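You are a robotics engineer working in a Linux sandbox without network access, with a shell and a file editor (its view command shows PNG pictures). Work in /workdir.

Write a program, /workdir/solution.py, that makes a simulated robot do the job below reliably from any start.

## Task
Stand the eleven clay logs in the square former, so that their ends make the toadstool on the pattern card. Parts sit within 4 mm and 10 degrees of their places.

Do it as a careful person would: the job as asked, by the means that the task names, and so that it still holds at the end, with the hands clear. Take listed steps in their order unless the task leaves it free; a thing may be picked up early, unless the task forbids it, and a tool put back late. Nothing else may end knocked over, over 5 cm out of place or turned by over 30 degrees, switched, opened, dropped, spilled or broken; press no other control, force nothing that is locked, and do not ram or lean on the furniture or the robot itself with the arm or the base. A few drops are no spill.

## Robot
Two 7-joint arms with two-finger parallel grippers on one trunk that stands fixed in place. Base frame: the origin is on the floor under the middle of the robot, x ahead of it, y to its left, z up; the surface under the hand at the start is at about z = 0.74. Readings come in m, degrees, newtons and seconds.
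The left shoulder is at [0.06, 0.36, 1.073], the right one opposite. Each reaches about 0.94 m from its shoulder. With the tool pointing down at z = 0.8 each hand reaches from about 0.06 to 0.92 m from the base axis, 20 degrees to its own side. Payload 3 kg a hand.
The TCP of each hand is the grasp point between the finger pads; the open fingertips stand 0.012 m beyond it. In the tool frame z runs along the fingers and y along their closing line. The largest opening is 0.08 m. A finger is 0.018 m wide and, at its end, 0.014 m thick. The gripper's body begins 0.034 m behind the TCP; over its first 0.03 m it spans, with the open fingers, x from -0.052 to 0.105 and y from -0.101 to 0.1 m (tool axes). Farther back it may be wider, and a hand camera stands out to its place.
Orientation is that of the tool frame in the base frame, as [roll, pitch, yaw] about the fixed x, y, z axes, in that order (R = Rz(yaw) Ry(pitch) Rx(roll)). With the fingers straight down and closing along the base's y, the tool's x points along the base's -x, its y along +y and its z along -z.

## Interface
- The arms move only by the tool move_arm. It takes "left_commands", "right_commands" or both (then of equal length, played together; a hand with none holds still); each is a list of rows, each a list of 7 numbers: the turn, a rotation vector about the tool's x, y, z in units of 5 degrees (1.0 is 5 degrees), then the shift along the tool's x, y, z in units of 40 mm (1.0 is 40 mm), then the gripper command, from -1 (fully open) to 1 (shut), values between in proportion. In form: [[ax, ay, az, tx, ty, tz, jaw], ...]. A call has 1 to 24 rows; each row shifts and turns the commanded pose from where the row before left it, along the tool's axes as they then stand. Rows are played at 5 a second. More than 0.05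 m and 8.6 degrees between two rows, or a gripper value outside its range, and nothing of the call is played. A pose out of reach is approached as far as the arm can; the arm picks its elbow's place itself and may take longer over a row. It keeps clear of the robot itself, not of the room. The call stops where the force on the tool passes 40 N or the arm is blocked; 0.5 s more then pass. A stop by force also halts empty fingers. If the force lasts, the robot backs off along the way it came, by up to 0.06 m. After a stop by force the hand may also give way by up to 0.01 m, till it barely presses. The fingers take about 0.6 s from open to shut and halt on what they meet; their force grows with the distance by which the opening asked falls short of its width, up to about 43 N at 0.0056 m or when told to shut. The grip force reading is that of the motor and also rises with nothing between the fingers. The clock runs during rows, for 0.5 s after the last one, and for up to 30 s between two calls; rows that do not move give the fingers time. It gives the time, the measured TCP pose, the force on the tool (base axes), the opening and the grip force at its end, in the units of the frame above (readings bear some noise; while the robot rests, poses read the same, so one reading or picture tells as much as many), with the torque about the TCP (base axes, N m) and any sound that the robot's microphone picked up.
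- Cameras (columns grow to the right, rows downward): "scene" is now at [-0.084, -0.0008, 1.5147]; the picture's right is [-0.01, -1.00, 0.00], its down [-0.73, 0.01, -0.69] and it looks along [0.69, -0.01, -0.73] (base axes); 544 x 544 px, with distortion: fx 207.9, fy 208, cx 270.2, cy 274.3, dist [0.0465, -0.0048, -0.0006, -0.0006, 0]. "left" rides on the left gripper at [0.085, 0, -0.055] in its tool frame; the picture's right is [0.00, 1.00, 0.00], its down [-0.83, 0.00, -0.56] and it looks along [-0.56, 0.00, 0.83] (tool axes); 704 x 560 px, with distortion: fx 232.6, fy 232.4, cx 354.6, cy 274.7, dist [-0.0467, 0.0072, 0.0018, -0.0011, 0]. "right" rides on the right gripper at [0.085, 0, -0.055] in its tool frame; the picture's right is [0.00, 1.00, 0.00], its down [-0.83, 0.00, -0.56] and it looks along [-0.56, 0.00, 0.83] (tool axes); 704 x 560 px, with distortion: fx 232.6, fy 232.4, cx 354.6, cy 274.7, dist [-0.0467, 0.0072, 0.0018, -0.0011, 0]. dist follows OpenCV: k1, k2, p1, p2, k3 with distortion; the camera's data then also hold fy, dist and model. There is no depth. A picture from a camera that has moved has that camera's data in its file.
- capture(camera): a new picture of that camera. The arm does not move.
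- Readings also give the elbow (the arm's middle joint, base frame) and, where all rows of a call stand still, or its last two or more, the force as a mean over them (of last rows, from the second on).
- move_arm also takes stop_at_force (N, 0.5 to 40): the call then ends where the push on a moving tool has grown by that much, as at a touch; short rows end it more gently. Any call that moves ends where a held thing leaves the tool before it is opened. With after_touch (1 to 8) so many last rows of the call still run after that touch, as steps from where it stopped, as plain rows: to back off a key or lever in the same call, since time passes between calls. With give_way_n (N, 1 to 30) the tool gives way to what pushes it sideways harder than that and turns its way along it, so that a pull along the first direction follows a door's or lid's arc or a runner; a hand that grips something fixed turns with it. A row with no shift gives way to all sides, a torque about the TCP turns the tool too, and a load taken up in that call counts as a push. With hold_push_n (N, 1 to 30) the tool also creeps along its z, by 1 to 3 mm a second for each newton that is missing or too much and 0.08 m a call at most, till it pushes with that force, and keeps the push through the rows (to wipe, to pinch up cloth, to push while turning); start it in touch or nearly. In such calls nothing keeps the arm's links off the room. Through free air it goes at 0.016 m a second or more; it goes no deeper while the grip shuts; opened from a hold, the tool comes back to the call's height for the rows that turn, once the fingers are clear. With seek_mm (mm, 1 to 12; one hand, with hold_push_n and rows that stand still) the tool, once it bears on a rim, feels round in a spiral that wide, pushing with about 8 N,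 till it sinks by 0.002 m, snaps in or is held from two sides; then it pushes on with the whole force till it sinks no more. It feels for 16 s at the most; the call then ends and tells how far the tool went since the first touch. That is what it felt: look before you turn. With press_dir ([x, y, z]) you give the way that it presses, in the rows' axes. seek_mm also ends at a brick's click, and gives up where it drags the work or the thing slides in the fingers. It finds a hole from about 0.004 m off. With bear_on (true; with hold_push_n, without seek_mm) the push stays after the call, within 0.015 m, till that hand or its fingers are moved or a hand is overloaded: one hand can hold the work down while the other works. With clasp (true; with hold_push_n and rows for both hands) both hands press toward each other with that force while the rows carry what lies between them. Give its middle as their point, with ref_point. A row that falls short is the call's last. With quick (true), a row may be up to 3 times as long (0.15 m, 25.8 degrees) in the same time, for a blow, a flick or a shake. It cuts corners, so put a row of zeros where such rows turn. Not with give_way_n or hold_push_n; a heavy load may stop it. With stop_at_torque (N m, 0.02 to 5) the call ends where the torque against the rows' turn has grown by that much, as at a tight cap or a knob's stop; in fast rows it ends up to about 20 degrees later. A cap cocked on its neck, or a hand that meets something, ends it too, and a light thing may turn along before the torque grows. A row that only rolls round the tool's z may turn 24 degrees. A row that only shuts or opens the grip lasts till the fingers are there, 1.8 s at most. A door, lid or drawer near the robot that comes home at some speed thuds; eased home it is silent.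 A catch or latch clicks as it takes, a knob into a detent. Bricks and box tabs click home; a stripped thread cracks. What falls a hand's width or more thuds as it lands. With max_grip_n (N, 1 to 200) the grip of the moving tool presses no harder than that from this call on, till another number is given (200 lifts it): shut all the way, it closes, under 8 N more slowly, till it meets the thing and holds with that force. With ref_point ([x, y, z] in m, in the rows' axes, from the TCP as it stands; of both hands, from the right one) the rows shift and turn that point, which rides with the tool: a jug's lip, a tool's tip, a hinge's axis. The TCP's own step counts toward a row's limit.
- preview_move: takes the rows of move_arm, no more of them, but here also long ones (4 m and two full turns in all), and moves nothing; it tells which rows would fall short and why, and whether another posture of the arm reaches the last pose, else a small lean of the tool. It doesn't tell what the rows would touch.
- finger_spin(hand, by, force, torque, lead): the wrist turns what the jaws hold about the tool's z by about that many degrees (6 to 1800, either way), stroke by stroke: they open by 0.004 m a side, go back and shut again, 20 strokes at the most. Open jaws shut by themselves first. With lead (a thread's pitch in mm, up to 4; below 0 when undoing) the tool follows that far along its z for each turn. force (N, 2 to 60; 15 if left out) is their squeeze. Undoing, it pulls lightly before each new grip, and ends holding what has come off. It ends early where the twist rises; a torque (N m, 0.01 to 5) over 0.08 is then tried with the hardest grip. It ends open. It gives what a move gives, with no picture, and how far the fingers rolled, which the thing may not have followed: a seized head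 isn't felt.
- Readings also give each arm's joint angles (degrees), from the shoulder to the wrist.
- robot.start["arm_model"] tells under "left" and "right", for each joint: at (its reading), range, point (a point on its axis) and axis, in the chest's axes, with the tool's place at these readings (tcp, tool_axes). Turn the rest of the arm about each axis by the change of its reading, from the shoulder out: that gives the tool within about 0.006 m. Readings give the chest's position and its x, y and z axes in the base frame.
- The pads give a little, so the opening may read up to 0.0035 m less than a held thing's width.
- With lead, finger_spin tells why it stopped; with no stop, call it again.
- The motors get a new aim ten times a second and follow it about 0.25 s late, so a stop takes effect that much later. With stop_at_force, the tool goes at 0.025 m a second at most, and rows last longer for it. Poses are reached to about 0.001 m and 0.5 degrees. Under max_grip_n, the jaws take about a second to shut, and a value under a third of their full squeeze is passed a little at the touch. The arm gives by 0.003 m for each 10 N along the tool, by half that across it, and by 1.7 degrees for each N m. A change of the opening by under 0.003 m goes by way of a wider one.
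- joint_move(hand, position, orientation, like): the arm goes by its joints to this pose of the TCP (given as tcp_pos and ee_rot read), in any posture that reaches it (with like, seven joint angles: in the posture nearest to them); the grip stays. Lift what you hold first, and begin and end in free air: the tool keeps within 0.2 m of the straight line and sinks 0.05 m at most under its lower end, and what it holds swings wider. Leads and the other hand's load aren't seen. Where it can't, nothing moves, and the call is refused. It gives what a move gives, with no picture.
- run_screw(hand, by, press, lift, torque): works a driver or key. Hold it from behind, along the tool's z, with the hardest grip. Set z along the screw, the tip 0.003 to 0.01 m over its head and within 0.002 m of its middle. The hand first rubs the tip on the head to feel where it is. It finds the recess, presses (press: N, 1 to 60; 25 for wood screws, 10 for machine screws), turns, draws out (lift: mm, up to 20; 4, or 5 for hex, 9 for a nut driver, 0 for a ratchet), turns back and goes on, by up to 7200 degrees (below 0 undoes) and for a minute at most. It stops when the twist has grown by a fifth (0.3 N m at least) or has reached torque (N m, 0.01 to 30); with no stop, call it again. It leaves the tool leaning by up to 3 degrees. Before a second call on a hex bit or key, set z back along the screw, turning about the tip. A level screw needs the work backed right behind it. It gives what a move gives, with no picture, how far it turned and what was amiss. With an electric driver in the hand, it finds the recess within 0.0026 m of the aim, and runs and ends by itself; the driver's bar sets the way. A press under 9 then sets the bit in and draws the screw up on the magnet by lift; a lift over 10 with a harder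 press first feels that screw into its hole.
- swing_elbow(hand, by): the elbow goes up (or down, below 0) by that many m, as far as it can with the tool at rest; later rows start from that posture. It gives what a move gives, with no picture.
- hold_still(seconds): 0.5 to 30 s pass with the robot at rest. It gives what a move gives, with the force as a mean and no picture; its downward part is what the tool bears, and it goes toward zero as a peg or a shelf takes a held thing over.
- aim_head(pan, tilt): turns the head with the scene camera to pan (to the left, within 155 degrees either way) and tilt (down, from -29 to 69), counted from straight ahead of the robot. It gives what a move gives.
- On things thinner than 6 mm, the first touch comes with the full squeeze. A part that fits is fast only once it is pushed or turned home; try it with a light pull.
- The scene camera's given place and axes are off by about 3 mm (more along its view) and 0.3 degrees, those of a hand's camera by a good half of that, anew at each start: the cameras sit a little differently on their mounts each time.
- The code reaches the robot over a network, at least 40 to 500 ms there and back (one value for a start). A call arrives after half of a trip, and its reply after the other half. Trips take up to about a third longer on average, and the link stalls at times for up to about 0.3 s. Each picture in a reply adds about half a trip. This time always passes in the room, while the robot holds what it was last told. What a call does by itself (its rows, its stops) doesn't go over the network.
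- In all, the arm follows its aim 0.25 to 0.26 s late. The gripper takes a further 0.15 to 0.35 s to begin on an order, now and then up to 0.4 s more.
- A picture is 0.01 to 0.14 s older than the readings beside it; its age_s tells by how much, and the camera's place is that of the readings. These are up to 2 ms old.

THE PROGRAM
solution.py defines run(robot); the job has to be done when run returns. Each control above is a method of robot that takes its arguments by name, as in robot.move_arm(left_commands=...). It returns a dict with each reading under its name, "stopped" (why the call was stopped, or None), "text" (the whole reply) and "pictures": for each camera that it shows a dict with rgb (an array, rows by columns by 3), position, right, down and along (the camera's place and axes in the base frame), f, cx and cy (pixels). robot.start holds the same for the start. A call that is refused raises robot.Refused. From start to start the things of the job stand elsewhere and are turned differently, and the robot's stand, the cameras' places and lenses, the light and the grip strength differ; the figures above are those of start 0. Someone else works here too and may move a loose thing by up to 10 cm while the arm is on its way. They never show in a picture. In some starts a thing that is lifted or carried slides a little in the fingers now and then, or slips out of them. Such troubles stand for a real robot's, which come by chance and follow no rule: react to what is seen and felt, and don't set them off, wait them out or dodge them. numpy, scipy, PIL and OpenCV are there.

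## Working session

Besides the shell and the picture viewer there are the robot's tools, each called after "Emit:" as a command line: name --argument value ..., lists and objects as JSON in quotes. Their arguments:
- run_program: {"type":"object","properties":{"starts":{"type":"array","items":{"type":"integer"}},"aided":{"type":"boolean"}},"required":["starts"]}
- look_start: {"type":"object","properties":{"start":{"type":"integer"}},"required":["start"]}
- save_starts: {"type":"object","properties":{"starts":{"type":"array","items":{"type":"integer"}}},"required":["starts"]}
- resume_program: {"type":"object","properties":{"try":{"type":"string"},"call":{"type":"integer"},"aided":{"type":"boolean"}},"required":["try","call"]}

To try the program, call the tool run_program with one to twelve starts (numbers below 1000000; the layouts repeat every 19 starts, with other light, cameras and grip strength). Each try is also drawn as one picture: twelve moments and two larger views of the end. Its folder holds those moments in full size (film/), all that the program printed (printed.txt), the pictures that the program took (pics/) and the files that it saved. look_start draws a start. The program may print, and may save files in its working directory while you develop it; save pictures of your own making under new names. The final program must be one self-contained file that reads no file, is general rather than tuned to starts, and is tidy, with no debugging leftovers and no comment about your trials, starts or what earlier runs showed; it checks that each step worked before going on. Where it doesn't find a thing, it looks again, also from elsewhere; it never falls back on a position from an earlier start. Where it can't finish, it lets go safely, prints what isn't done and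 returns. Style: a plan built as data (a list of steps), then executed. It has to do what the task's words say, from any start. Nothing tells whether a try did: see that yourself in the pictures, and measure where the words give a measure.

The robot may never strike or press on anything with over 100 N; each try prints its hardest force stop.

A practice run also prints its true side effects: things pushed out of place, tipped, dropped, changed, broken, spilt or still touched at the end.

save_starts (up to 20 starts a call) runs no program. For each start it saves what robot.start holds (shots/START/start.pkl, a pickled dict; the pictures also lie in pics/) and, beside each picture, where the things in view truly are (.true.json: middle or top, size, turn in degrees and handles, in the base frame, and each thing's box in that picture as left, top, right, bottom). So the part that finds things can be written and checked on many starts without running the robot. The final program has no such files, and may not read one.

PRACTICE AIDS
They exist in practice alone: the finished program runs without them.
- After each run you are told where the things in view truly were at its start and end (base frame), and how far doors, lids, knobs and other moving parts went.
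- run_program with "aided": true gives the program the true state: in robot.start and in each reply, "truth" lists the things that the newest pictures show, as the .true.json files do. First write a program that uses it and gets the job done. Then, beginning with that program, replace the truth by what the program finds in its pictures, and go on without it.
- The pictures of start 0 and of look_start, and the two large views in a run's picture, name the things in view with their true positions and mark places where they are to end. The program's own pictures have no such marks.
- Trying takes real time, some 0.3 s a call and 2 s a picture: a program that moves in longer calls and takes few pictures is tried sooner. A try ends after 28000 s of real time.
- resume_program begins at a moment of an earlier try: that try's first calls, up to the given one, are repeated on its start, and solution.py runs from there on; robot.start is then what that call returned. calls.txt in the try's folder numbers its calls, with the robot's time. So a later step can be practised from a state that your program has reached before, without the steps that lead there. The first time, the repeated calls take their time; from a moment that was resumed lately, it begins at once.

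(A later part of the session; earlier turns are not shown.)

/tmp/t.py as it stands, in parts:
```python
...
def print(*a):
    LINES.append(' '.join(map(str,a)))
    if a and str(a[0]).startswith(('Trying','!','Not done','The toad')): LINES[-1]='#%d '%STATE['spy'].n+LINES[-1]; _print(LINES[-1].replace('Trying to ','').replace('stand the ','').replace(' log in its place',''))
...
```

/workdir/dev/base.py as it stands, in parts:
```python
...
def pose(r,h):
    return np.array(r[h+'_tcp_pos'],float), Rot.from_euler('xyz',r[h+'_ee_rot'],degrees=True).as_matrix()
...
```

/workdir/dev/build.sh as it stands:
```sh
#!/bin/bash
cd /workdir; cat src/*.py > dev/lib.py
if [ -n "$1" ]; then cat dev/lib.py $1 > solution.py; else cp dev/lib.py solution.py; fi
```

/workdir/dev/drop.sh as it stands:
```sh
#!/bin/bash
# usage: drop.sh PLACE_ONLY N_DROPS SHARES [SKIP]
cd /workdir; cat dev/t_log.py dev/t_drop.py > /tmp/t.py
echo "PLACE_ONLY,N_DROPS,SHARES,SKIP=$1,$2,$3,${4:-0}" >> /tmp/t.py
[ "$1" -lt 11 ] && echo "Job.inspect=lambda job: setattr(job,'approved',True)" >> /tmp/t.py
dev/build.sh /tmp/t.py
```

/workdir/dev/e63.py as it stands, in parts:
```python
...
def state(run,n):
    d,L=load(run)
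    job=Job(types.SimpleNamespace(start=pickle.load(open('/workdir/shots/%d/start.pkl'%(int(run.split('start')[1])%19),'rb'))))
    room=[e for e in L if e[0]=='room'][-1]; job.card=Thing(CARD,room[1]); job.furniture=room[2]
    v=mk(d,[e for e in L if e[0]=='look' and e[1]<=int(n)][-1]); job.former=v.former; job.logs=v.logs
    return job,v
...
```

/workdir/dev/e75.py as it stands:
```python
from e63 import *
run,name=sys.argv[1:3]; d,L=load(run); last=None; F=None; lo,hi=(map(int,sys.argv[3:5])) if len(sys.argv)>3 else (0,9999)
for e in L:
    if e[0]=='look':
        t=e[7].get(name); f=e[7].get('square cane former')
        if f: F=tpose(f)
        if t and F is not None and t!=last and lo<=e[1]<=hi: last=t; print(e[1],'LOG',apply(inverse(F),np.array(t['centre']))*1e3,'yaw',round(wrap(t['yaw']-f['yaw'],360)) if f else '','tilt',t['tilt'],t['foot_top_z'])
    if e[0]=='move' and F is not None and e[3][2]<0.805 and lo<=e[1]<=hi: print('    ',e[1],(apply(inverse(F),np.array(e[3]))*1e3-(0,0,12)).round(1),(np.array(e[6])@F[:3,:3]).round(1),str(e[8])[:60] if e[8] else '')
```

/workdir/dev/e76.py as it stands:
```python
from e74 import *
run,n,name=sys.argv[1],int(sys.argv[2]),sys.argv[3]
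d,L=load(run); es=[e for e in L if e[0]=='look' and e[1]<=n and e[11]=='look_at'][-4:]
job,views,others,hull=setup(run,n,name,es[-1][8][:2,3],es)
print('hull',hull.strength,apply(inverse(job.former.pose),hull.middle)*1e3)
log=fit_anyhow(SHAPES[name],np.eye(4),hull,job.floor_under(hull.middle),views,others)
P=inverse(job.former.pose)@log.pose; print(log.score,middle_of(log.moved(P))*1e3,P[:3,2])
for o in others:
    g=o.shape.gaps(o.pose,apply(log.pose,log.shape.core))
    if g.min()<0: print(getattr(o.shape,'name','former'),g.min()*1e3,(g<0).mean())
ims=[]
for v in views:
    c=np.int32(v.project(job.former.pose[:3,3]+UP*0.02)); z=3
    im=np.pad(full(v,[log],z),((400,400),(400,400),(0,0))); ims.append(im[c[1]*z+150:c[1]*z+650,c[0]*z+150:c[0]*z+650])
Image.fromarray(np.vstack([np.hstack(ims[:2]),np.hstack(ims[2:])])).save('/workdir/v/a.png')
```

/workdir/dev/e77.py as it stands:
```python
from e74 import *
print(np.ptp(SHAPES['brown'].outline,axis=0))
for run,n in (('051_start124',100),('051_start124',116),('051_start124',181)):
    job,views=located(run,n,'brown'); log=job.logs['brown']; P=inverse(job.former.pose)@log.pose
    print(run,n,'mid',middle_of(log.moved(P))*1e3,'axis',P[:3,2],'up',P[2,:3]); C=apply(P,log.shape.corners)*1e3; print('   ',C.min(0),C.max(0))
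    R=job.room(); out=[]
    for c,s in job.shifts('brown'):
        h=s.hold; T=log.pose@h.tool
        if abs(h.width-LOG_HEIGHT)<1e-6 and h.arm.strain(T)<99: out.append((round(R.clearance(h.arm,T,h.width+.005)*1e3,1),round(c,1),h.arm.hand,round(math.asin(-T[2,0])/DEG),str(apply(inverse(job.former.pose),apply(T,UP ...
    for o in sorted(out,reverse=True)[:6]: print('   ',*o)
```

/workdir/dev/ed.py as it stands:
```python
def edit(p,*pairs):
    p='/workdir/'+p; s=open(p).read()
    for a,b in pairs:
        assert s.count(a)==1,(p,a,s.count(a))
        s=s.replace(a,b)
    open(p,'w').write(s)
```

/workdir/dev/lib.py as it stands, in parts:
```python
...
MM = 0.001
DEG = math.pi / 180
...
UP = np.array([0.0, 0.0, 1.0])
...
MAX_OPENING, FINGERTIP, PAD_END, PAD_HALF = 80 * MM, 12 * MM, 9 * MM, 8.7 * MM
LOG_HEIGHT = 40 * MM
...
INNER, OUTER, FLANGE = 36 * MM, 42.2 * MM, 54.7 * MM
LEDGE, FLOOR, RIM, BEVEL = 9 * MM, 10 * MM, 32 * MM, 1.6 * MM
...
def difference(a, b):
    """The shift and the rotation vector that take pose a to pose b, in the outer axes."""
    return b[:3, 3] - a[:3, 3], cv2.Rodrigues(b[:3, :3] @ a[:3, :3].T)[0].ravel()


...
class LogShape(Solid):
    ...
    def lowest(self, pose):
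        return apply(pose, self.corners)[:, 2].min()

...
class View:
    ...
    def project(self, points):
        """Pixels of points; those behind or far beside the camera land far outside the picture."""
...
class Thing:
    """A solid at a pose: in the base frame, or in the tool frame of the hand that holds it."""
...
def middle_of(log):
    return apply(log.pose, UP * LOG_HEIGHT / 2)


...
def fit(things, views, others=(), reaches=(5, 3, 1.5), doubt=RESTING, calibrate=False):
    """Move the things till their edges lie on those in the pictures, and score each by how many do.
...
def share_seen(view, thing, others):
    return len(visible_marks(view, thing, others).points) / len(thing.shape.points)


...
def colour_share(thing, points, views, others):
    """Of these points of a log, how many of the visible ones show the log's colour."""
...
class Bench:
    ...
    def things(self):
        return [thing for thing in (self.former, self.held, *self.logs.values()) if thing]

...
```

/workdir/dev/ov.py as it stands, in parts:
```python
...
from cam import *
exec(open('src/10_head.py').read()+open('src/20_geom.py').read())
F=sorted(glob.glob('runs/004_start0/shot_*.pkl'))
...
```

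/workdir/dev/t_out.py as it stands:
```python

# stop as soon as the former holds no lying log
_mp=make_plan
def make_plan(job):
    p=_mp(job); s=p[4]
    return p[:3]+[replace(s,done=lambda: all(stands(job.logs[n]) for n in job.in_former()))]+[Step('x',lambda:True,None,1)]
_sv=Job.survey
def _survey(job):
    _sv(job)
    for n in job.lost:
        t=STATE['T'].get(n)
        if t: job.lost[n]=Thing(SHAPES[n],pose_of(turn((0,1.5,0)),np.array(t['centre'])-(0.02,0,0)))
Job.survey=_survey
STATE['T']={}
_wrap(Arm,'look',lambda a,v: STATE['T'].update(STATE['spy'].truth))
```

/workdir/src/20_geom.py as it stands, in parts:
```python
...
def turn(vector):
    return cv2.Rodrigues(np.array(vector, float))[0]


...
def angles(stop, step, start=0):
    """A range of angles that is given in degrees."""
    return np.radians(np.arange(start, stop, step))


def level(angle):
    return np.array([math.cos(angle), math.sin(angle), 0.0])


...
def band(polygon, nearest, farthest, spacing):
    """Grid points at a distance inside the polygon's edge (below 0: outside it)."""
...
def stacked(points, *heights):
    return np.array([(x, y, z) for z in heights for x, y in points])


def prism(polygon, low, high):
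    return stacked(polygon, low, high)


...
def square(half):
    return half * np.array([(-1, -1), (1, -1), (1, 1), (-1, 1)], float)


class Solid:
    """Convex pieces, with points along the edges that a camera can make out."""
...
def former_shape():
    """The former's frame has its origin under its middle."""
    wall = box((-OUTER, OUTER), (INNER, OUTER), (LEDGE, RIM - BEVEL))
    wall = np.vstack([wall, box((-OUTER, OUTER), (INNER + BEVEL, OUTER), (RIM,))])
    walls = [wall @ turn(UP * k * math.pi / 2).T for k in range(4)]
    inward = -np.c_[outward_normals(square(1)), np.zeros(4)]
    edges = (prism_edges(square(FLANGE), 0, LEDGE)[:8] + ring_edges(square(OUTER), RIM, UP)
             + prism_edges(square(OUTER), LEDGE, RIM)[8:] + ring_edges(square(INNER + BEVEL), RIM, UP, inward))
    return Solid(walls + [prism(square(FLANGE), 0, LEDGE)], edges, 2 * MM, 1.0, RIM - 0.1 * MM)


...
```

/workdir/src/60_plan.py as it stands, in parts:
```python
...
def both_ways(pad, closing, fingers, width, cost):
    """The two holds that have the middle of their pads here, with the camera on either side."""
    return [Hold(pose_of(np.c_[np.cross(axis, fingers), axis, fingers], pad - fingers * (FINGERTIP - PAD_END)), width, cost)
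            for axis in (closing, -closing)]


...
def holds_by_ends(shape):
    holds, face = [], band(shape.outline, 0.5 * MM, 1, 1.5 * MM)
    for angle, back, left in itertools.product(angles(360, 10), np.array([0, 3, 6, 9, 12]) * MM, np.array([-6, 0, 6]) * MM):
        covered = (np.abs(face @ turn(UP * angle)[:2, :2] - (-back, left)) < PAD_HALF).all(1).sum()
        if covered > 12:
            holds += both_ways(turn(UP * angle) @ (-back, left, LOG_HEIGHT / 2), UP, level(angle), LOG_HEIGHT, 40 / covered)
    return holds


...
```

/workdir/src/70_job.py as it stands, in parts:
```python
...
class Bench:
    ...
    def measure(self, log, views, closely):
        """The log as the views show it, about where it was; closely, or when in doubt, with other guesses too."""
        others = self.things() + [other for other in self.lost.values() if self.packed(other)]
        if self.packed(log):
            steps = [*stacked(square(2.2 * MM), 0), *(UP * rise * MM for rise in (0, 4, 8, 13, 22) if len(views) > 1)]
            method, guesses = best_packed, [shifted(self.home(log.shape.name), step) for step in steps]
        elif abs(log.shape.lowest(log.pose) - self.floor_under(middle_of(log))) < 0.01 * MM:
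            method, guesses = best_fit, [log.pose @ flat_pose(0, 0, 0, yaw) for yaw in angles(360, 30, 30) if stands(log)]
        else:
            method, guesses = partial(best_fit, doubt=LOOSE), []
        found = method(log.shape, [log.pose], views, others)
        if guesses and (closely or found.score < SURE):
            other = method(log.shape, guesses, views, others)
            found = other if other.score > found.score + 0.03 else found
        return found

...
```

```bash
cd /workdir && export OMP_NUM_THREADS=1 && python - <<'E'
import sys; sys.path.insert(0,'dev'); from ed import edit
edit('src/20_geom.py',
("""    return Solid(walls + [prism(square(FLANGE), 0, LEDGE)], edges, 2 * MM, 1.0, RIM - 0.1 * MM)
""","""    former = Solid(walls + [prism(square(FLANGE), 0, LEDGE)], edges, 2 * MM, 1.0, RIM - 0.1 * MM)
    lining = np.linspace(square(INNER), np.roll(square(INNER), 1, 0), 18, endpoint=False).reshape(-1, 2)
    former.skin = np.vstack([former.skin, stacked(lining, (FLOOR + RIM) / 2)])
    return former
"""))
edit('src/60_plan.py',
("""    holds, face = [], band(shape.outline, 0.5 * MM, 1, 1.5 * MM)
    for angle, back, left in itertools.product(angles(360, 10), np.array([0, 3, 6, 9, 12]) * MM, np.array([-6, 0, 6]) * MM):
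        covered = (np.abs(face @ turn(UP * angle)[:2, :2] - (-back, left)) < PAD_HALF).all(1).sum()
        if covered > 12:
            holds += both_ways(turn(UP * angle) @ (-back, left, LOG_HEIGHT / 2), UP, level(angle), LOG_HEIGHT, 40 / covered)
""","""    holds, face = [], band(shape.outline, 0.5 * MM, 1, 1 * MM)
    for angle, back, left in itertools.product(angles(360, 10), np.array([0, 4, 7, 10, 13]) * MM, np.array([-6, 0, 6]) * MM):
        covered = (np.abs(face @ turn(UP * angle)[:2, :2] - (-back, left)) < PAD_HALF).all(1).sum()
        if covered > 27:
            holds += both_ways(turn(UP * angle) @ (-back, left, LOG_HEIGHT / 2), UP, level(angle), LOG_HEIGHT, 90 / covered)
"""))
E
dev/build.sh; cd dev; python e77.py;  grep -v "former 0\|forget" ../runs/051_start126/log.txt | sed -n '/#243 /,$p' | cut -c1-190; python e75.py 051_start126 "small blue" 243 346 | cut -c1-100; python e76.py 051_start126 261 "small blue"
```

```text
[0.06 0.01]
051_start124 100 mid [ 5.2  -1.61 33.96] axis [ 0.36 -0.71  0.6 ] up [ 0.6  -0.52  0.6 ]
    [-29.79 -22.4    0.66] [35.51 18.01 63.66]
    -3.0 44.5 left 7 [-0.48 -3.16 35.5 ] box 4 gap -3.0 at [0.68 0.   0.77] | wrist 144.9 | table box 6 9.0
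    -3.0 29.2 left -7 [-0.48 -3.16 35.5 ] box 1 gap -3.0 at [0.68 0.   0.77] | wrist 144.9 | table box 6 9.0
    -3.7 28.6 left 1 [11.1   0.08 32.45] box 2 gap -3.7 at [0.68 0.01 0.77] | wrist 128.4 | table box 6 10.3
    -3.7 28.6 left -1 [11.1   0.08 32.45] box 5 gap -3.7 at [0.68 0.01 0.77] | wrist 128.4 | table box 6 10.3
    -3.7 28.4 left 1 [ 4.91 -1.08 34.76] box 1 gap -3.7 at [0.68 0.   0.77] | wrist 130.6 | table box 6 12.6
    -3.7 28.4 left -1 [ 4.91 -1.08 34.76] box 4 gap -3.7 at [0.68 0.   0.77] | wrist 130.6 | table box 6 12.6
051_start124 116 mid [-1.47 -0.71 17.53] axis [ 0.76 -0.66  0.02] up [-0.06  1.    0.02]
    [-37.2  -37.43  10.1 ] [35.09 37.17 24.22]
    1.1 15.4 right 4 [-1.44 -0.65 18.52] box 4 gap 1.1 at [0.67 0.02 0.77] | wrist 146.0 | table box 3 20.3
    1.1 15.4 right -4 [-1.44 -0.65 18.52] box 1 gap 1.1 at [0.67 0.02 0.77] | wrist 146.0 | table box 0 20.3
    1.1 15.4 left 4 [-1.44 -0.65 18.52] box 4 gap 1.1 at [0.67 0.02 0.77] | wrist 146.3 | table box 3 20.3
    1.1 15.4 left -4 [-1.44 -0.65 18.52] box 1 gap 1.1 at [0.67 0.02 0.77] | wrist 146.3 | table box 0 20.3
    0.5 15.9 right 6 [-1.56 -0.78 18.52] box 0 gap 0.5 at [0.65 0.03 0.76] | wrist 141.8 | table box 0 19.8
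    0.5 15.9 right -6 [-1.56 -0.78 18.52] box 3 gap 0.5 at [0.65 0.03 0.76] | wrist 141.8 | table box 3 19.8
051_start124 181 mid [ 0.69 -0.48 16.66] axis [ 0.74 -0.67  0.  ] up [-0.  1.  0.]
    [-35.43 -37.34  10.  ] [37.43 37.08 21.  ]
    1.7 15.3 right 0 [ 0.69 -0.48 17.66] box 4 gap 1.7 at [ 0.63 -0.05  0.77] | wrist 143.8 | table box 3 20.7
    1.7 15.3 right 0 [ 0.69 -0.48 17.66] box 1 gap 1.7 at [ 0.63 -0.05  0.77] | wrist 143.8 | table box 0 20.7
    1.7 15.3 left 0 [ 0.69 -0.48 17.66] box 4 gap 1.7 at [ 0.63 -0.05  0.77] | wrist 141.8 | table box 3 20.7
    1.7 15.3 left 0 [ 0.69 -0.48 17.66] box 1 gap 1.7 at [ 0.63 -0.05  0.77] | wrist 141.8 | table box 0 20.7
    0.5 15.3 right 0 [-3.36 -4.91 17.66] box 3 gap 0.5 at [0.65 0.03 0.76] | wrist 144.7 | table box 0 20.7
    0.5 15.3 right 0 [-3.36 -4.91 17.66] box 0 gap 0.5 at [0.65 0.03 0.76] | wrist 144.7 | table box 3 20.7
#243 Trying to stand the small blue log in its place: the small blue log slipped out of the fingers.
   #252 measure brown 4 0.92 err (-1.0 0.3 -0.3|0.6 0.2 -0.6) at (1.0 1.1 -0.3|0.6 0.2 -0.8)
   #252 measure large red 4 0.78 err (1.4 0.3 -0.3|0.9 -1.0 -2.8) at (-0.3 0.9 -0.3|0.9 -1.0 -1.9)
   #252 measure cream 4 0.00 err centre [-5.6 20.3  0.8] tilt 53 vs 1 at (-1.1 1.1 -0.2|-0.8 0.0 -1.1)
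   #252 measure small red 4 0.96 err (0.1 0.6 -0.2|1.3 -1.4 0.3) at (-0.4 1.5 -0.2|1.3 -1.4 0.2)
   #252 measure medium red 4 1.03 err (-0.0 0.1 -0.2|-0.0 -0.1 0.0) at (-0.8 0.4 -0.2|-0.0 -0.1 0.9)
   #252 measure small blue 4 0.18 err centre [ 9.3 13.4  0.9] tilt 51 vs 0 at (1.7 -1.9 -1.1|0.1 -0.0 0.2)
#252 identify blue [ 0.626 -0.081] 4 True 4s small blue 0.76 centre [0.4 0.2 0.2] tilt 51 vs 51
   #261 measure brown 4 0.97 err (-0.6 0.6 -0.3|0.8 -0.0 -0.4) at (1.4 1.3 -0.3|0.8 -0.0 -0.6)
   #261 measure large red 4 0.98 err (1.4 0.2 -0.3|0.4 -2.1 -1.1) at (-0.3 0.7 -0.3|0.4 -2.1 -0.2)
   #261 measure small red 4 0.98 err (0.3 0.7 -0.2|1.1 -1.6 1.8) at (-0.3 1.5 -0.2|1.1 -1.6 1.6)
   #261 measure medium red 4 1.03 err (0.0 0.3 -0.2|0.1 -0.1 -0.1) at (-0.8 0.5 -0.2|0.1 -0.1 0.7)
   #261 measure small blue 4 0.71 err centre [0.5 0.2 0.1] tilt 51 vs 51 at (-2.6 -9.2 7.7|-28.0 46.2 -65.1)
   #261 measure cream 4 0.01 err centre [-5.4 21.1  0.5] tilt 53 vs 0 at (-1.8 1.5 -0.5|-0.4 -0.1 -0.7)
#261 identify cream [ 0.626 -0.081] 4 True 10s cream 0.60 centre [ 0.3 -0.6  0.3] tilt 53 vs 128
#261 ! draw small blue [ 0.601 -0.059  0.758] [ 0.591 -0.048  0.758]
   #264 STOP stopped in row 11 (right hand): touch [0.6044, -0.0738, 0.806] [-0.1, -0.2, 0.9] []
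   #274 measure brown 4 0.96 err (-0.7 0.3 -0.1|0.3 -0.3 -0.1) at (1.3 1.1 -0.1|0.3 -0.3 -0.3)
   #274 measure large red 4 0.98 err (0.9 0.0 -0.3|0.4 -1.4 -0.7) at (-0.7 0.7 -0.3|0.4 -1.4 0.1)
   #274 measure small red 4 0.97 err (0.5 0.7 -0.2|1.1 -2.0 2.1) at (-0.0 1.6 -0.2|1.1 -2.0 1.9)
   #274 measure medium red 4 1.01 err (0.2 0.1 -0.3|-0.0 -0.3 -0.2) at (-0.5 0.3 -0.3|-0.0 -0.3 0.6)
   #274 measure cream 4 0.46 err centre [1.6 0.9 1.1] tilt 52 vs 128 at (33.1 10.7 34.1|32.7 -124.0 13.5)
#274 identify blue [ 0.626 -0.081] 4 True 3s small blue 0.77 centre [ 0.3 -0.1  0. ] tilt 51 vs 52
   #275 preview 4 every row is in reach
#275 pick small blue right rough cost 8.1 pitch 8 roll -19 w 21.4 closing [ 1. -0.  0.] put lean 0 put pitch 58
   #277 measure small blue 1 0.79 err centre [-0.1 -3.9  5.3] tilt 51 vs 49 at (1.2 -11.6 12.2|-25.0 45.2 -67.0)
#281 Trying to have no log astray in the former or hemmed in: the small blue log is not as wide in the fingers as it should be.
   #290 measure brown 4 0.97 err (0.3 0.4 -0.3|0.6 0.1 -0.2) at (1.3 1.4 -0.3|0.6 0.1 0.6)
   #290 measure large red 4 0.98 err (0.9 -0.0 -0.3|0.2 -1.6 -0.1) at (-0.6 0.5 -0.3|0.2 -1.6 0.7)
   #290 measure small red 4 1.02 err (0.4 1.0 -0.1|1.5 -2.0 1.5) at (-0.0 1.8 -0.1|1.5 -2.0 1.3)
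   #290 measure medium red 4 1.03 err (-0.1 -0.4 -0.2|0.1 -0.3 -0.1) at (-0.6 0.7 -0.2|0.1 -0.3 0.7)
   #290 measure cream 4 0.41 err centre [1.4 1.7 1.5] tilt 47 vs 130 at (34.5 10.0 35.2|38.5 -124.9 12.4)
#290 identify blue [ 0.626 -0.081] 4 True 3s small blue 0.74 centre [0.1 0.1 0.3] tilt 64 vs 63
   #299 measure brown 4 0.94 err (0.6 0.4 -0.4|0.7 -0.0 -0.1) at (1.4 1.4 -0.4|0.7 -0.0 0.8)
   #299 measure large red 4 0.98 err (0.7 -0.7 -0.2|-0.8 -1.1 -0.6) at (-1.0 -0.1 -0.2|-0.8 -1.1 0.2)
   #299 measure small red 4 1.00 err (0.6 0.9 -0.3|1.4 -2.0 1.8) at (-0.0 1.7 -0.3|1.4 -2.0 1.6)
   #299 measure medium red 4 1.03 err (0.3 -0.6 0.0|-0.2 -0.7 0.2) at (-0.4 0.5 0.0|-0.2 -0.7 1.1)
   #299 measure small blue 4 0.77 err centre [ 0.  -0.1  0.2] tilt 64 vs 63 at (-6.6 -11.3 9.8|-32.8 57.5 -54.5)
#299 identify cream [ 0.626 -0.081] 4 True 3s cream 0.72 centre [0.3 0.2 0.4] tilt 47 vs 46
#299 ! blockers cream ['large red', 'medium red', 'small blue', 'small red', 'brown']
#299 ! blockers small blue ['brown', 'cream', 'medium red', 'small red', 'large red']
#299 Trying to have no log astray in the former or hemmed in: no grip reaches the cream log.
   #308 measure brown 4 0.92 err (0.6 0.5 -0.4|0.9 0.1 0.0) at (1.6 1.5 -0.4|0.9 0.1 0.9)
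   #308 measure large red 4 0.99 err (0.6 -1.0 -0.2|-1.0 -1.1 -0.5) at (-1.0 -0.4 -0.2|-1.0 -1.1 0.4)
   #308 measure small red 4 1.00 err (0.8 1.2 -0.2|2.0 -2.4 1.1) at (0.3 2.1 -0.2|2.0 -2.4 1.0)
   #308 measure medium red 4 1.03 err (0.1 -0.6 -0.2|-0.0 -0.6 -0.1) at (-0.4 0.6 -0.2|-0.0 -0.6 0.7)
   #308 measure small blue 4 0.82 err centre [-0.   0.   0.1] tilt 64 vs 64 at (-6.6 -11.3 9.8|-32.8 57.7 -54.5)
#308 identify cream [ 0.626 -0.081] 4 True 3s cream 0.72 centre [0.1 0.3 0.3] tilt 47 vs 46
#308 ! blockers cream ['large red', 'medium red', 'small blue', 'small red', 'brown']
   #309 preview 2 every row is in reach
#309 pick brown right rough cost 8.5 pitch 15 roll 0 w 62.9 closing [0.98 0.21 0.  ] put lean 0 put pitch 14
   #311 measure brown 1 1.05 err (0.4 0.5 -0.4|0.9 0.1 0.0) at (1.4 1.4 -0.4|0.9 0.1 0.9)
   width 49.5 (0.1 -0.6 -0.2|0.0 0.0 0.0)
   #315 STOP stopped in row 3 (right hand): the held thing left the tool; the commanded pose is now the measured one [0.6323, -0.0823, 0.8307] [1.5, -1.0, 1.3] []
#316 Trying to have no log astray in the former or hemmed in: the brown log slipped out of the fingers.
   #325 measure large red 4 1.01 err (-0.1 -0.4 -0.2|-0.2 -0.0 0.7) at (1.0 -2.1 -0.2|-0.2 -0.0 -10.2)
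   #325 measure small red 4 0.71 err (-0.6 -0.5 -0.3|1.9 -1.9 5.3) at (-0.1 1.9 -0.3|1.8 -2.0 -4.6)
   #325 measure medium red 4 0.80 err (-4.2 4.1 -0.3|-0.5 -0.2 11.5) at (-3.1 -1.5 -0.3|-0.5 -0.1 -0.3)
   #325 measure small blue 4 0.71 err centre [-0.4  0.4  0.2] tilt 72 vs 72 at (-8.1 -12.0 9.6|-40.1 64.2 -58.7)
   #325 measure cream 4 0.35 err centre [ 4.1  2.9 -4.6] tilt 35 vs 45 at (12.9 -7.1 2.7|-19.9 41.0 23.2)
   #325 measure brown 4 0.60 err (4.8 0.1 -0.6|0.8 -0.1 9.1) at (1.3 -1.7 -0.6|0.8 -0.2 -2.8)
#325 identify brown [ 0.626 -0.081] 4 True 12s brown 0.65 (-0.3 -0.3 0.0|0.0 0.0 0.2)
   #334 measure large red 4 0.99 err (-0.0 -0.2 -0.3|-0.0 -0.3 -0.2) at (1.1 -2.0 -0.3|-0.0 -0.3 -11.1)
   #334 measure small red 4 0.96 err (-0.5 0.5 -0.3|0.6 -0.7 1.3) at (0.3 2.8 -0.3|0.5 -0.8 -8.5)
   #334 measure medium red 4 0.69 err (-4.0 3.8 -0.5|-1.1 -0.5 10.3) at (-2.9 -1.9 -0.5|-1.2 -0.4 -1.6)
   #334 measure small blue 4 0.76 err centre [-0.4  0.6  0.2] tilt 72 vs 72 at (-8.2 -12.0 9.7|-40.2 64.5 -58.7)
   #334 measure brown 4 0.97 err (-0.0 -0.0 -0.2|0.3 -0.4 0.3) at (-3.4 -1.0 -0.2|0.3 -0.4 -11.6)
#334 identify cream [ 0.628 -0.078] 4 True 3s cream 0.74 centre [-0.4 -0.4 -0.7] tilt 35 vs 35
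#334 ! blockers cream ['medium red', 'brown', 'small blue', 'small red', 'large red']
#334 ! blockers small blue ['brown', 'cream', 'medium red', 'small red', 'large red']
#334 Trying to have no log astray in the former or hemmed in: no grip reaches the cream log.
   #343 measure large red 4 1.01 err (-0.1 -0.2 -0.2|-0.2 -0.1 -0.4) at (1.0 -2.0 -0.2|-0.2 -0.1 -11.2)
   #343 measure small red 4 0.99 err (-0.3 0.7 -0.3|0.2 -0.7 0.0) at (0.5 2.9 -0.3|0.2 -0.7 -9.8)
   #343 measure medium red 4 0.69 err (-3.4 3.3 -0.6|-2.1 -1.1 9.7) at (-2.4 -2.6 -0.6|-2.2 -0.8 -2.1)
   #343 measure small blue 4 0.78 err centre [-0.3  0.5  0.1] tilt 72 vs 72 at (-8.1 -11.9 9.7|-39.8 64.8 -58.3)
   #343 measure brown 4 0.93 err (-0.1 0.2 -0.4|0.7 -0.5 0.4) at (-3.4 -0.8 -0.4|0.6 -0.6 -11.5)
#343 identify cream [ 0.628 -0.078] 4 True 3s cream 0.72 centre [-0.3 -0.3 -0.6] tilt 35 vs 35
   #346 joint_move right [37.7, 4.2, -58.6, 123.5, 4.3, 54.2, -23.5] [-13.1, 2.5, -7.4, 123.4, 0.7, 54.1, -21.0] [0.5697, -0.5495, 1.0204] None
#346 Not done: have no log astray in the former or hemmed in; stand the cream log in its place; stand the small blue log in its place; stand the large blue log in its place; check the finish
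246 LOG [-22.26  10.27  28.  ] yaw -167 tilt 51 [0.741, 0.795]
     265 [-27.8  25.1  50. ] [ 0.8 -0.1  1.5] 
268 LOG [-24.21  10.72  28.  ] yaw -169 tilt 51 [0.741, 0.795]
     278 [-32.2  11.1  47.6] [ 0.5 -0.2  1.5] 
     279 [-32.4  11.   47.6] [-0.1  0.3 -0.3] 
     280 [-32.4  11.   47.6] [-0.1 -0.3 -0.1] 
284 LOG [-22.78  12.44  26.  ] yaw -166 tilt 64 [0.741, 0.792]
     312 [ 3.1 -2.2 41.1] [ 0.9  1.  -0.2] 
     313 [ 3.7 -0.9 42.5] [-0.4  0.2  0. ] 
     314 [ 1.3 -3.4 42.6] [-7.3 -3.6  4. ] 
319 LOG [-24.    12.81  23.  ] yaw -174 tilt 72 [0.74, 0.787]
hull 0.79279417 [-14.23 -21.32  24.  ]
0.7814136105146232 [-11.72 -20.28  30.28] [ 0.77 -0.05  0.63]
```

View /workdir/v/a.png

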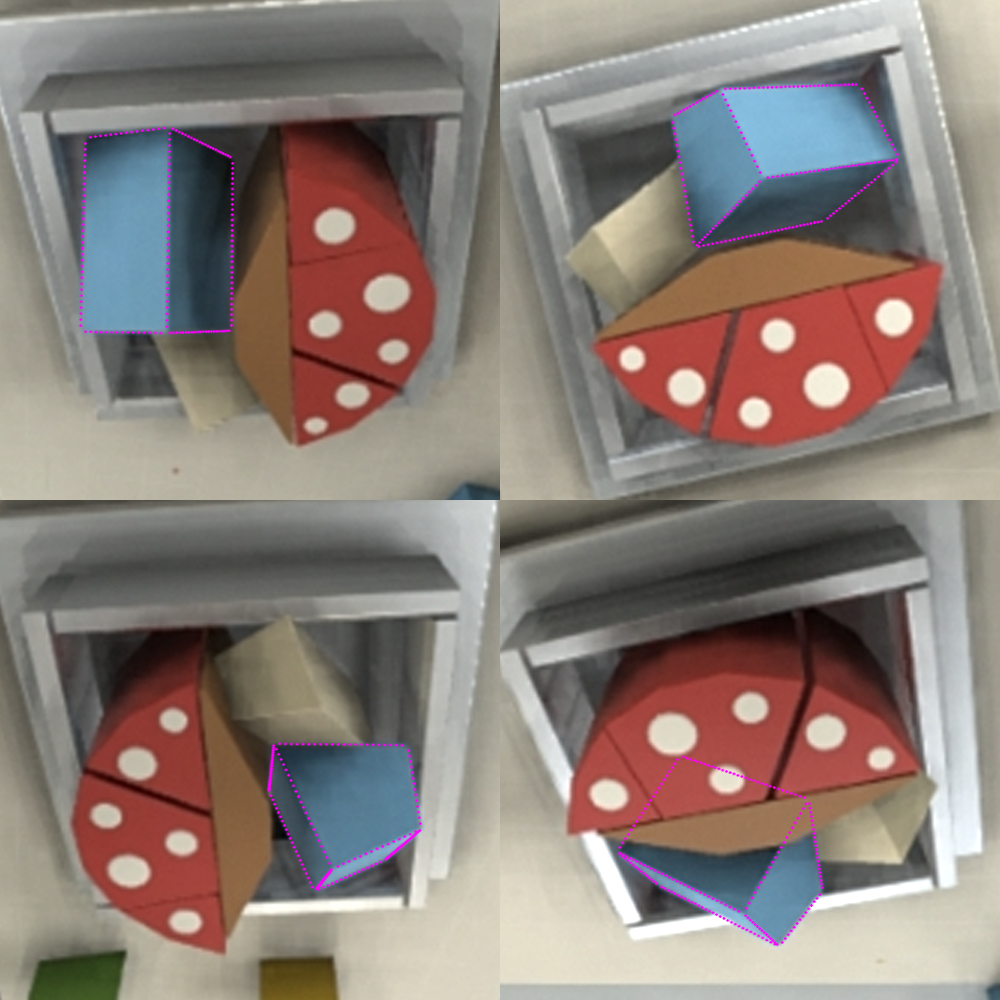

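```bash
cd /workdir && export OMP_NUM_THREADS=1 && python - <<'E'
import sys; sys.path.insert(0,'dev'); from ed import edit
edit('src/70_job.py',
("""        elif abs(log.shape.lowest(log.pose)""","""        elif len(views) == 1 or abs(log.shape.lowest(log.pose)"""))
E
dev/build.sh; cd dev; grep -v "former 0\|forget" ../runs/051_start123/log.txt | sed -n '/#455 /,/#600/p' | grep -v "measure \(brown\|large red\|cream\|small red\|medium red\)" | cut -c1-190; echo; grep -v "former 0" ../runs/051_start125/log.txt | sed -n '/#285 /,/#350/p' | grep -v "measure \(brown\|large red\|cream\)" | head -40| cut -c1-190
```

```text
#455 Trying to stand the small blue log in its place: the small blue log slipped out of the fingers.
   #463 measure small blue 4 0.00 err centre [  92.1 -197.    66.6] tilt 90 vs 0 at (-5.8 -2.7 47.6|0.2 -0.2 0.2)
#463 identify blue [0.74  0.103] 4 False 0s
#472 identify blue [ 0.726 -0.184] 4 False 0s
#481 identify blue [ 0.666 -0.224] 4 False 9s
#491 identify blue [ 0.666 -0.308] 4 False 9s
   #502 joint_move right [-34.0, 3.2, 13.2, 122.7, -1.1, 54.1, -20.5] [-19.8, 3.1, -1.3, 122.8, -0.1, 54.1, -21.2] [0.5708, -0.5565, 1.0189] None
#519 identify blue [0.646 0.324] 4 True 1s small blue 0.73 centre [-0.3 -0.   0.4] tilt 90 vs 90
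   #520 preview 15 every row is in reach
#520 pick small blue left rough cost 2.5 pitch -37 roll 12 w 26.2 closing [-0.5  -0.87  0.  ] put lean 0 put pitch 52
   #523 measure small blue 1 0.82 err centre [-0.7 -0.3  0.4] tilt 90 vs 90 
   #524 STOP stopped in row 3 (left hand): touch [0.6601, 0.3305, 0.7824] [1.2, -0.6, 0.1] []
#525 Trying to stand the small blue log in its place: the fingers met something at the small blue log.
#533 identify blue [0.648 0.328] 4 True 1s small blue 0.72 centre [-0.4  0.1  0.4] tilt 90 vs 90
   #534 preview 15 every row is in reach
#534 pick small blue left rough cost 3.6 pitch -32 roll -3 w 27.8 closing [-0.26 -0.97  0.  ] put lean 0 put pitch 58
   #537 measure small blue 1 0.86 err centre [-0.4 -0.3  0.4] tilt 90 vs 90 
   #538 STOP stopped in row 4 (left hand): touch [0.6643, 0.3285, 0.7702] [0.1, 0.0, 1.5] []
#539 Trying to stand the small blue log in its place: the fingers met something at the small blue log.
#547 identify blue [0.648 0.328] 4 True 1s small blue 0.75 centre [-0.3 -0.1  0.4] tilt 90 vs 90
   #548 preview 15 every row is in reach
#548 pick small blue left rough cost 2.5 pitch -37 roll 12 w 26.2 closing [-0.5  -0.87  0.  ] put lean 0 put pitch 52
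   #551 measure small blue 1 0.84 err centre [-0.3 -0.2  0.4] tilt 90 vs 90 
   #552 STOP stopped in row 3 (left hand): touch [0.6618, 0.3308, 0.7785] [0.6, 0.5, 0.5] []
#553 Trying to stand the small blue log in its place: the fingers met something at the small blue log.
#561 identify blue [0.648 0.328] 4 True 1s small blue 0.79 centre [-0.3  0.   0.4] tilt 90 vs 90
   #562 preview 9 every row is in reach
#562 pick small blue left rough cost 4.5 pitch -38 roll -3 w 27.8 closing [-0.26 -0.97  0.  ] put lean 0 put pitch 52
   #565 measure small blue 1 0.79 err centre [-0.2 -0.4  0.4] tilt 90 vs 90 
   width 27.1 (0.6 -0.1 0.9|0.0 0.0 0.0)
   #571 held 0.85  change (-0.3 -0.3 0.9|0.3 -0.1 -0.1) err (-0.3 0.1 1.4|0.4 -0.0 -0.1) at (50.6 -253.1 40.4|0.2 0.5 140.8)
   #573 STOP stopped in row 5 (left hand): touch [0.4691, 0.1682, 0.7741] [-1.1, 0.1, 2.2] []
   #578 joint_move left [-100.3, 51.3, 94.3, 119.1, -53.9, 75.4, 15.7] [-24.7, 2.7, 4.4, 123.1, -0.7, 54.3, -19.8] [0.57, 0.5506, 1.0195] None
#594 ! ends small blue lean 0 true tilt 0
#594 identify blue [0.485 0.174] 4 True 10s small blue 0.66 (-0.4 -0.7 0.0|0.0 0.0 -0.2)
#594 pick small blue left firm cost 0.0 pitch 0 roll 0 w 25.9 closing [1. 0. 0.] put lean 0 put pitch 0
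   #596 measure small blue 1 0.89 err (0.0 -0.2 0.0|0.0 -0.0 0.1) 
   width 25.1 (-0.0 0.3 -0.4|0.0 0.0 0.0)

#285 Trying to stand the small red log in its place: the small red log slipped out of the fingers.
   #294 measure small red 4 0.24 err centre [ 29.4 -42.7  27.9] tilt 90 vs 0 at (0.2 0.5 8.9|0.2 0.3 -1.5)
#294 identify red [ 0.688 -0.001] 4 False 11s
   #303 measure small red 4 0.40 err centre [ 30.7 -41.6  19. ] tilt 90 vs 1 at (-0.4 1.7 0.1|-1.0 -0.4 -2.1)
#303 identify red [0.662 0.072] 4 True 2s small red 0.75 centre [ 0.1 -0.4  0.2] tilt 90 vs 90
   #304 preview 4 every row is in reach
#304 pick small red left rough cost 2.7 pitch -0 roll -0 w 40.0 closing [0. 0. 1.] put lean 90 put pitch -0
   #306 measure small red 1 0.89 err centre [0.1 0.2 0.2] tilt 90 vs 90 
   width 39.3 (-0.8 -0.5 0.0|0.0 0.0 0.0)
   #310 held 0.93  change (-0.1 -1.0 0.4|0.2 0.1 2.0) err centre [ 0.6 -0.1 -0.1] tilt 90 vs 90 at (-88.2 56.5 46.8|55.4 -86.4 -83.8)
   #312 STOP stopped in row 7 (left hand): touch [0.7152, 0.1503, 0.7648] [0.2, 0.1, 0.0] []
   #314 forget small red let_go
#323 identify red [0.71 0.15] 4 True 1s small red 0.78 centre [0.5 0.3 0.2] tilt 90 vs 90
   #324 preview 9 every row is in reach
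#324 pick small red left rough cost 10.6 pitch -32 roll 0 w 16.4 closing [-1.  0.  0.] put lean 0 put pitch 58
   #327 forget large blue review
   #327 measure small red 1 0.84 err centre [ 0.7 -0.2  0.2] tilt 90 vs 90 
#327 Trying to stand the small red log in its place: the large blue log is not as it was.
#335 identify blue [0.568 0.038] 4 True 1s large blue 0.74 (-0.3 0.1 0.0|0.0 0.0 -1.1)
   #336 preview 10 every row is in reach
#336 pick small red left rough cost 10.6 pitch -32 roll 0 w 16.4 closing [-1.  0.  0.] put lean 0 put pitch 58
   #339 measure small red 1 0.83 err centre [ 0.8 -0.1  0.2] tilt 90 vs 90 
   #339 forget large blue review
#339 Trying to stand the small red log in its place: the large blue log is not as it was.
#347 identify blue [0.567 0.038] 4 True 1s large blue 0.76 (-0.2 -0.1 0.0|0.0 0.0 -0.5)
   #348 preview 10 every row is in reach
#348 pick small red left rough cost 10.6 pitch -32 roll 0 w 16.4 closing [-1.  0.  0.] put lean 0 put pitch 58
   #351 measure small red 1 0.83 err centre [ 0.7 -0.2  0.2] tilt 90 vs 90 
   width 17.2 (-0.0 -0.1 -0.0|0.0 0.0 0.0)
   #356 held 0.75 SWUNG change (-0.5 0.6 0.3|1.4 -0.5 3.2) err (0.1 0.9 -0.4|1.2 -0.5 -2.0) at (-108.0 64.2 40.6|1.4 -0.0 40.1)
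   #358 STOP stopped in row 6 (left hand): touch [0.7147, 0.158, 0.774] [1.7, 0.2, 0.2] []
   #360 forget small red let_go
#370 identify red [0.71 0.15] 4 True 1s small red 0.75 (-0.6 0.1 0.0|0.0 0.0 0.6)
#370 pick small red left firm cost 0.0 pitch 0 roll 0 w 22.5 closing [0. 1. 0.] put lean 0 put pitch 0
   #372 measure small red 1 0.88 err (-0.5 0.6 -0.0|-0.0 -0.0 -0.7) 
   width 21.5 (0.1 0.0 0.3|0.0 0.0 0.0)
   #376 held 0.87  change (-0.2 0.4 0.0|-0.1 0.1 0.2) err (-0.5 1.0 0.0|0.1 0.3 -0.6) at (-8.2 4.5 48.0|0.1 0.3 0.4)
   #378 held 0.89  change (-0.0 -0.0 0.0|-0.1 0.0 0.3) err (0.2 0.5 0.4|-0.0 0.3 0.2) at (0.9 0.1 26.4|-0.0 0.3 0.1)
   #385 measure small red 1 1.04 err (-0.5 0.3 0.0|0.0 -0.0 -0.1) at (0.5 -1.2 0.0|0.0 0.0 0.8)
      true: brown (-0.9 -0.4 -0|-0 0 -0.1) large r (0.4 0.3 -0|-0 0 -0.1) cream (-0.6 -1.2 -0|-0.9) small r (1 -1.6 -0|-0.9)
```

```bash
cd /workdir && export OMP_NUM_THREADS=1 && cat dev/t_log.py dev/t_out.py > /tmp/t.py; echo "CAP=130" >> /tmp/t.py; dev/build.sh /tmp/t.py; cd dev; cat > e78.py <<'E'
from e63 import *
for n in (327,339,351):
    job,v=state('051_start125',n); log=job.logs['large blue']; T=job.things()
    t=Thing(log.shape,log.pose); fit([t],[v],T,(7,4,2)); a=t.score; fit([t],[v],T,(4,2.5,1.5))
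    u=Thing(log.shape,log.pose); fit([u],[v],T,(2.5,1.5))
    print(n,np.linalg.norm(v.eye-log.pose[:3,3]),share_seen(v,log,T),t.score,colour_share(t,log.shape.core,[v],T),np.linalg.norm(difference(log.pose,t.pose),axis=1)/(MM,DEG),v.project(middle_of(log)),u.score,np.linalg.norm(difference(log.pose,u.pose),axis=1)/(MM,DEG))
E
python e78.py
```

```text
327 0.2800156898131244 0.4554794520547945 0.769302700190256 0.9091067552566529 [ 1.05 10.62] [209.54 314.22] 0.8468584434962336 [0.09 0.83]
339 0.2795124738080774 0.4589041095890411 0.8063816305465132 0.9121212139725685 [ 2.91 10.2 ] [205.86 312.7 ] 0.8424562874962954 [1.44 1.49]
351 0.2792604082355248 0.4554794520547945 0.8054070570355322 0.9074866331436418 [3.13 9.84] [206.97 313.64] 0.8315795626660348 [1.81 1.3 ]
```

Emit:
resume_program --try "051_start124" --call 100 --aided true

```text
start 124: the program ran to its end; ended at 414 s after 74 calls; force stops 0; side effects: none; picture: runs/052_start124/film.png
truly, at the start (base frame, m): square cane former middle [0.643, -0.013, 0.756], turned 101.0 degrees; dark green clay log middle [0.489, -0.109, 0.76], turned -13.0 degrees; light green clay log middle [0.557, 0.124, 0.76], turned 54.0 degrees; small blue clay log middle [0.756, -0.048, 0.76], turned 24.0 degrees; cream clay log middle [0.726, -0.155, 0.76], turned -122.0 degrees; large blue clay log middle [0.801, -0.27, 0.76], turned 154.0 degrees; brown clay log middle [0.531, -0.046, 0.76], turned -62.0 degrees; small red clay log middle [0.761, 0.008, 0.76], turned 123.0 degrees; large red clay log middle [0.527, 0.219, 0.76], turned -129.0 degrees; medium red clay log middle [0.634, 0.097, 0.76], turned -85.0 degrees; yellow clay log middle [0.424, 0.067, 0.76], turned 106.0 degrees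; curved blue clay log middle [0.622, -0.125, 0.76], turned 54.0 degrees; baking pin middle [0.622, -0.385, 0.818], turned -90.0 degrees; baking pin middle [0.672, -0.385, 0.818], turned -90.0 degrees; baking pin middle [0.722, -0.385, 0.818], turned -90.0 degrees; drilled pin block middle [0.672, -0.385, 0.754], turned -90.0 degrees
truly, at the end (base frame, m): square cane former middle [0.643, -0.013, 0.756], turned 102.0 degrees; dark green clay log middle [0.489, -0.109, 0.76], turned -13.0 degrees; light green clay log middle [0.557, 0.124, 0.76], turned 54.0 degrees; small blue clay log middle [0.756, -0.048, 0.76], turned 24.0 degrees; cream clay log middle [0.726, -0.155, 0.76], turned -122.0 degrees; large blue clay log middle [0.801, -0.27, 0.76], turned 154.0 degrees; brown clay log middle [0.485, -0.028, 0.746], turned -120.0 degrees; small red clay log middle [0.761, 0.008, 0.76], turned 123.0 degrees; large red clay log middle [0.482, 0.153, 0.752], turned 178.0 degrees; medium red clay log middle [0.634, 0.097, 0.76], turned -85.0 degrees; yellow clay log middle [0.424, 0.067, 0.76], turned 106.0 degrees; curved blue clay log middle [0.622, -0.125, 0.76], turned 54.0 degrees; garden base middle [0.582, 0.612, 0.753], turned -90.0 degrees; rose arch middle [0.605, 0.434, 0.768], turned -82.0 degrees; orange snail middle [0.546, 0.434, 0.756], turned -70.0 degrees; tiny orange toadstool middle [0.432, 0.497, 0.758], turned -90.0 degrees
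#39 ! draw brown [ 0.646 -0.006  0.756] [0.647 0.023 0.756]
#44 ! tip_up brown True
#72 The toadstool stands in the former.
```

```bash
cd /workdir && export OMP_NUM_THREADS=1 && dev/build.sh && cp solution.py dev/final_e.py && dev/drop.sh 9 3 "[0.6,0.95,1.0]" 3; echo "CAP=650" >> solution.py
```

```text
(no output)
```

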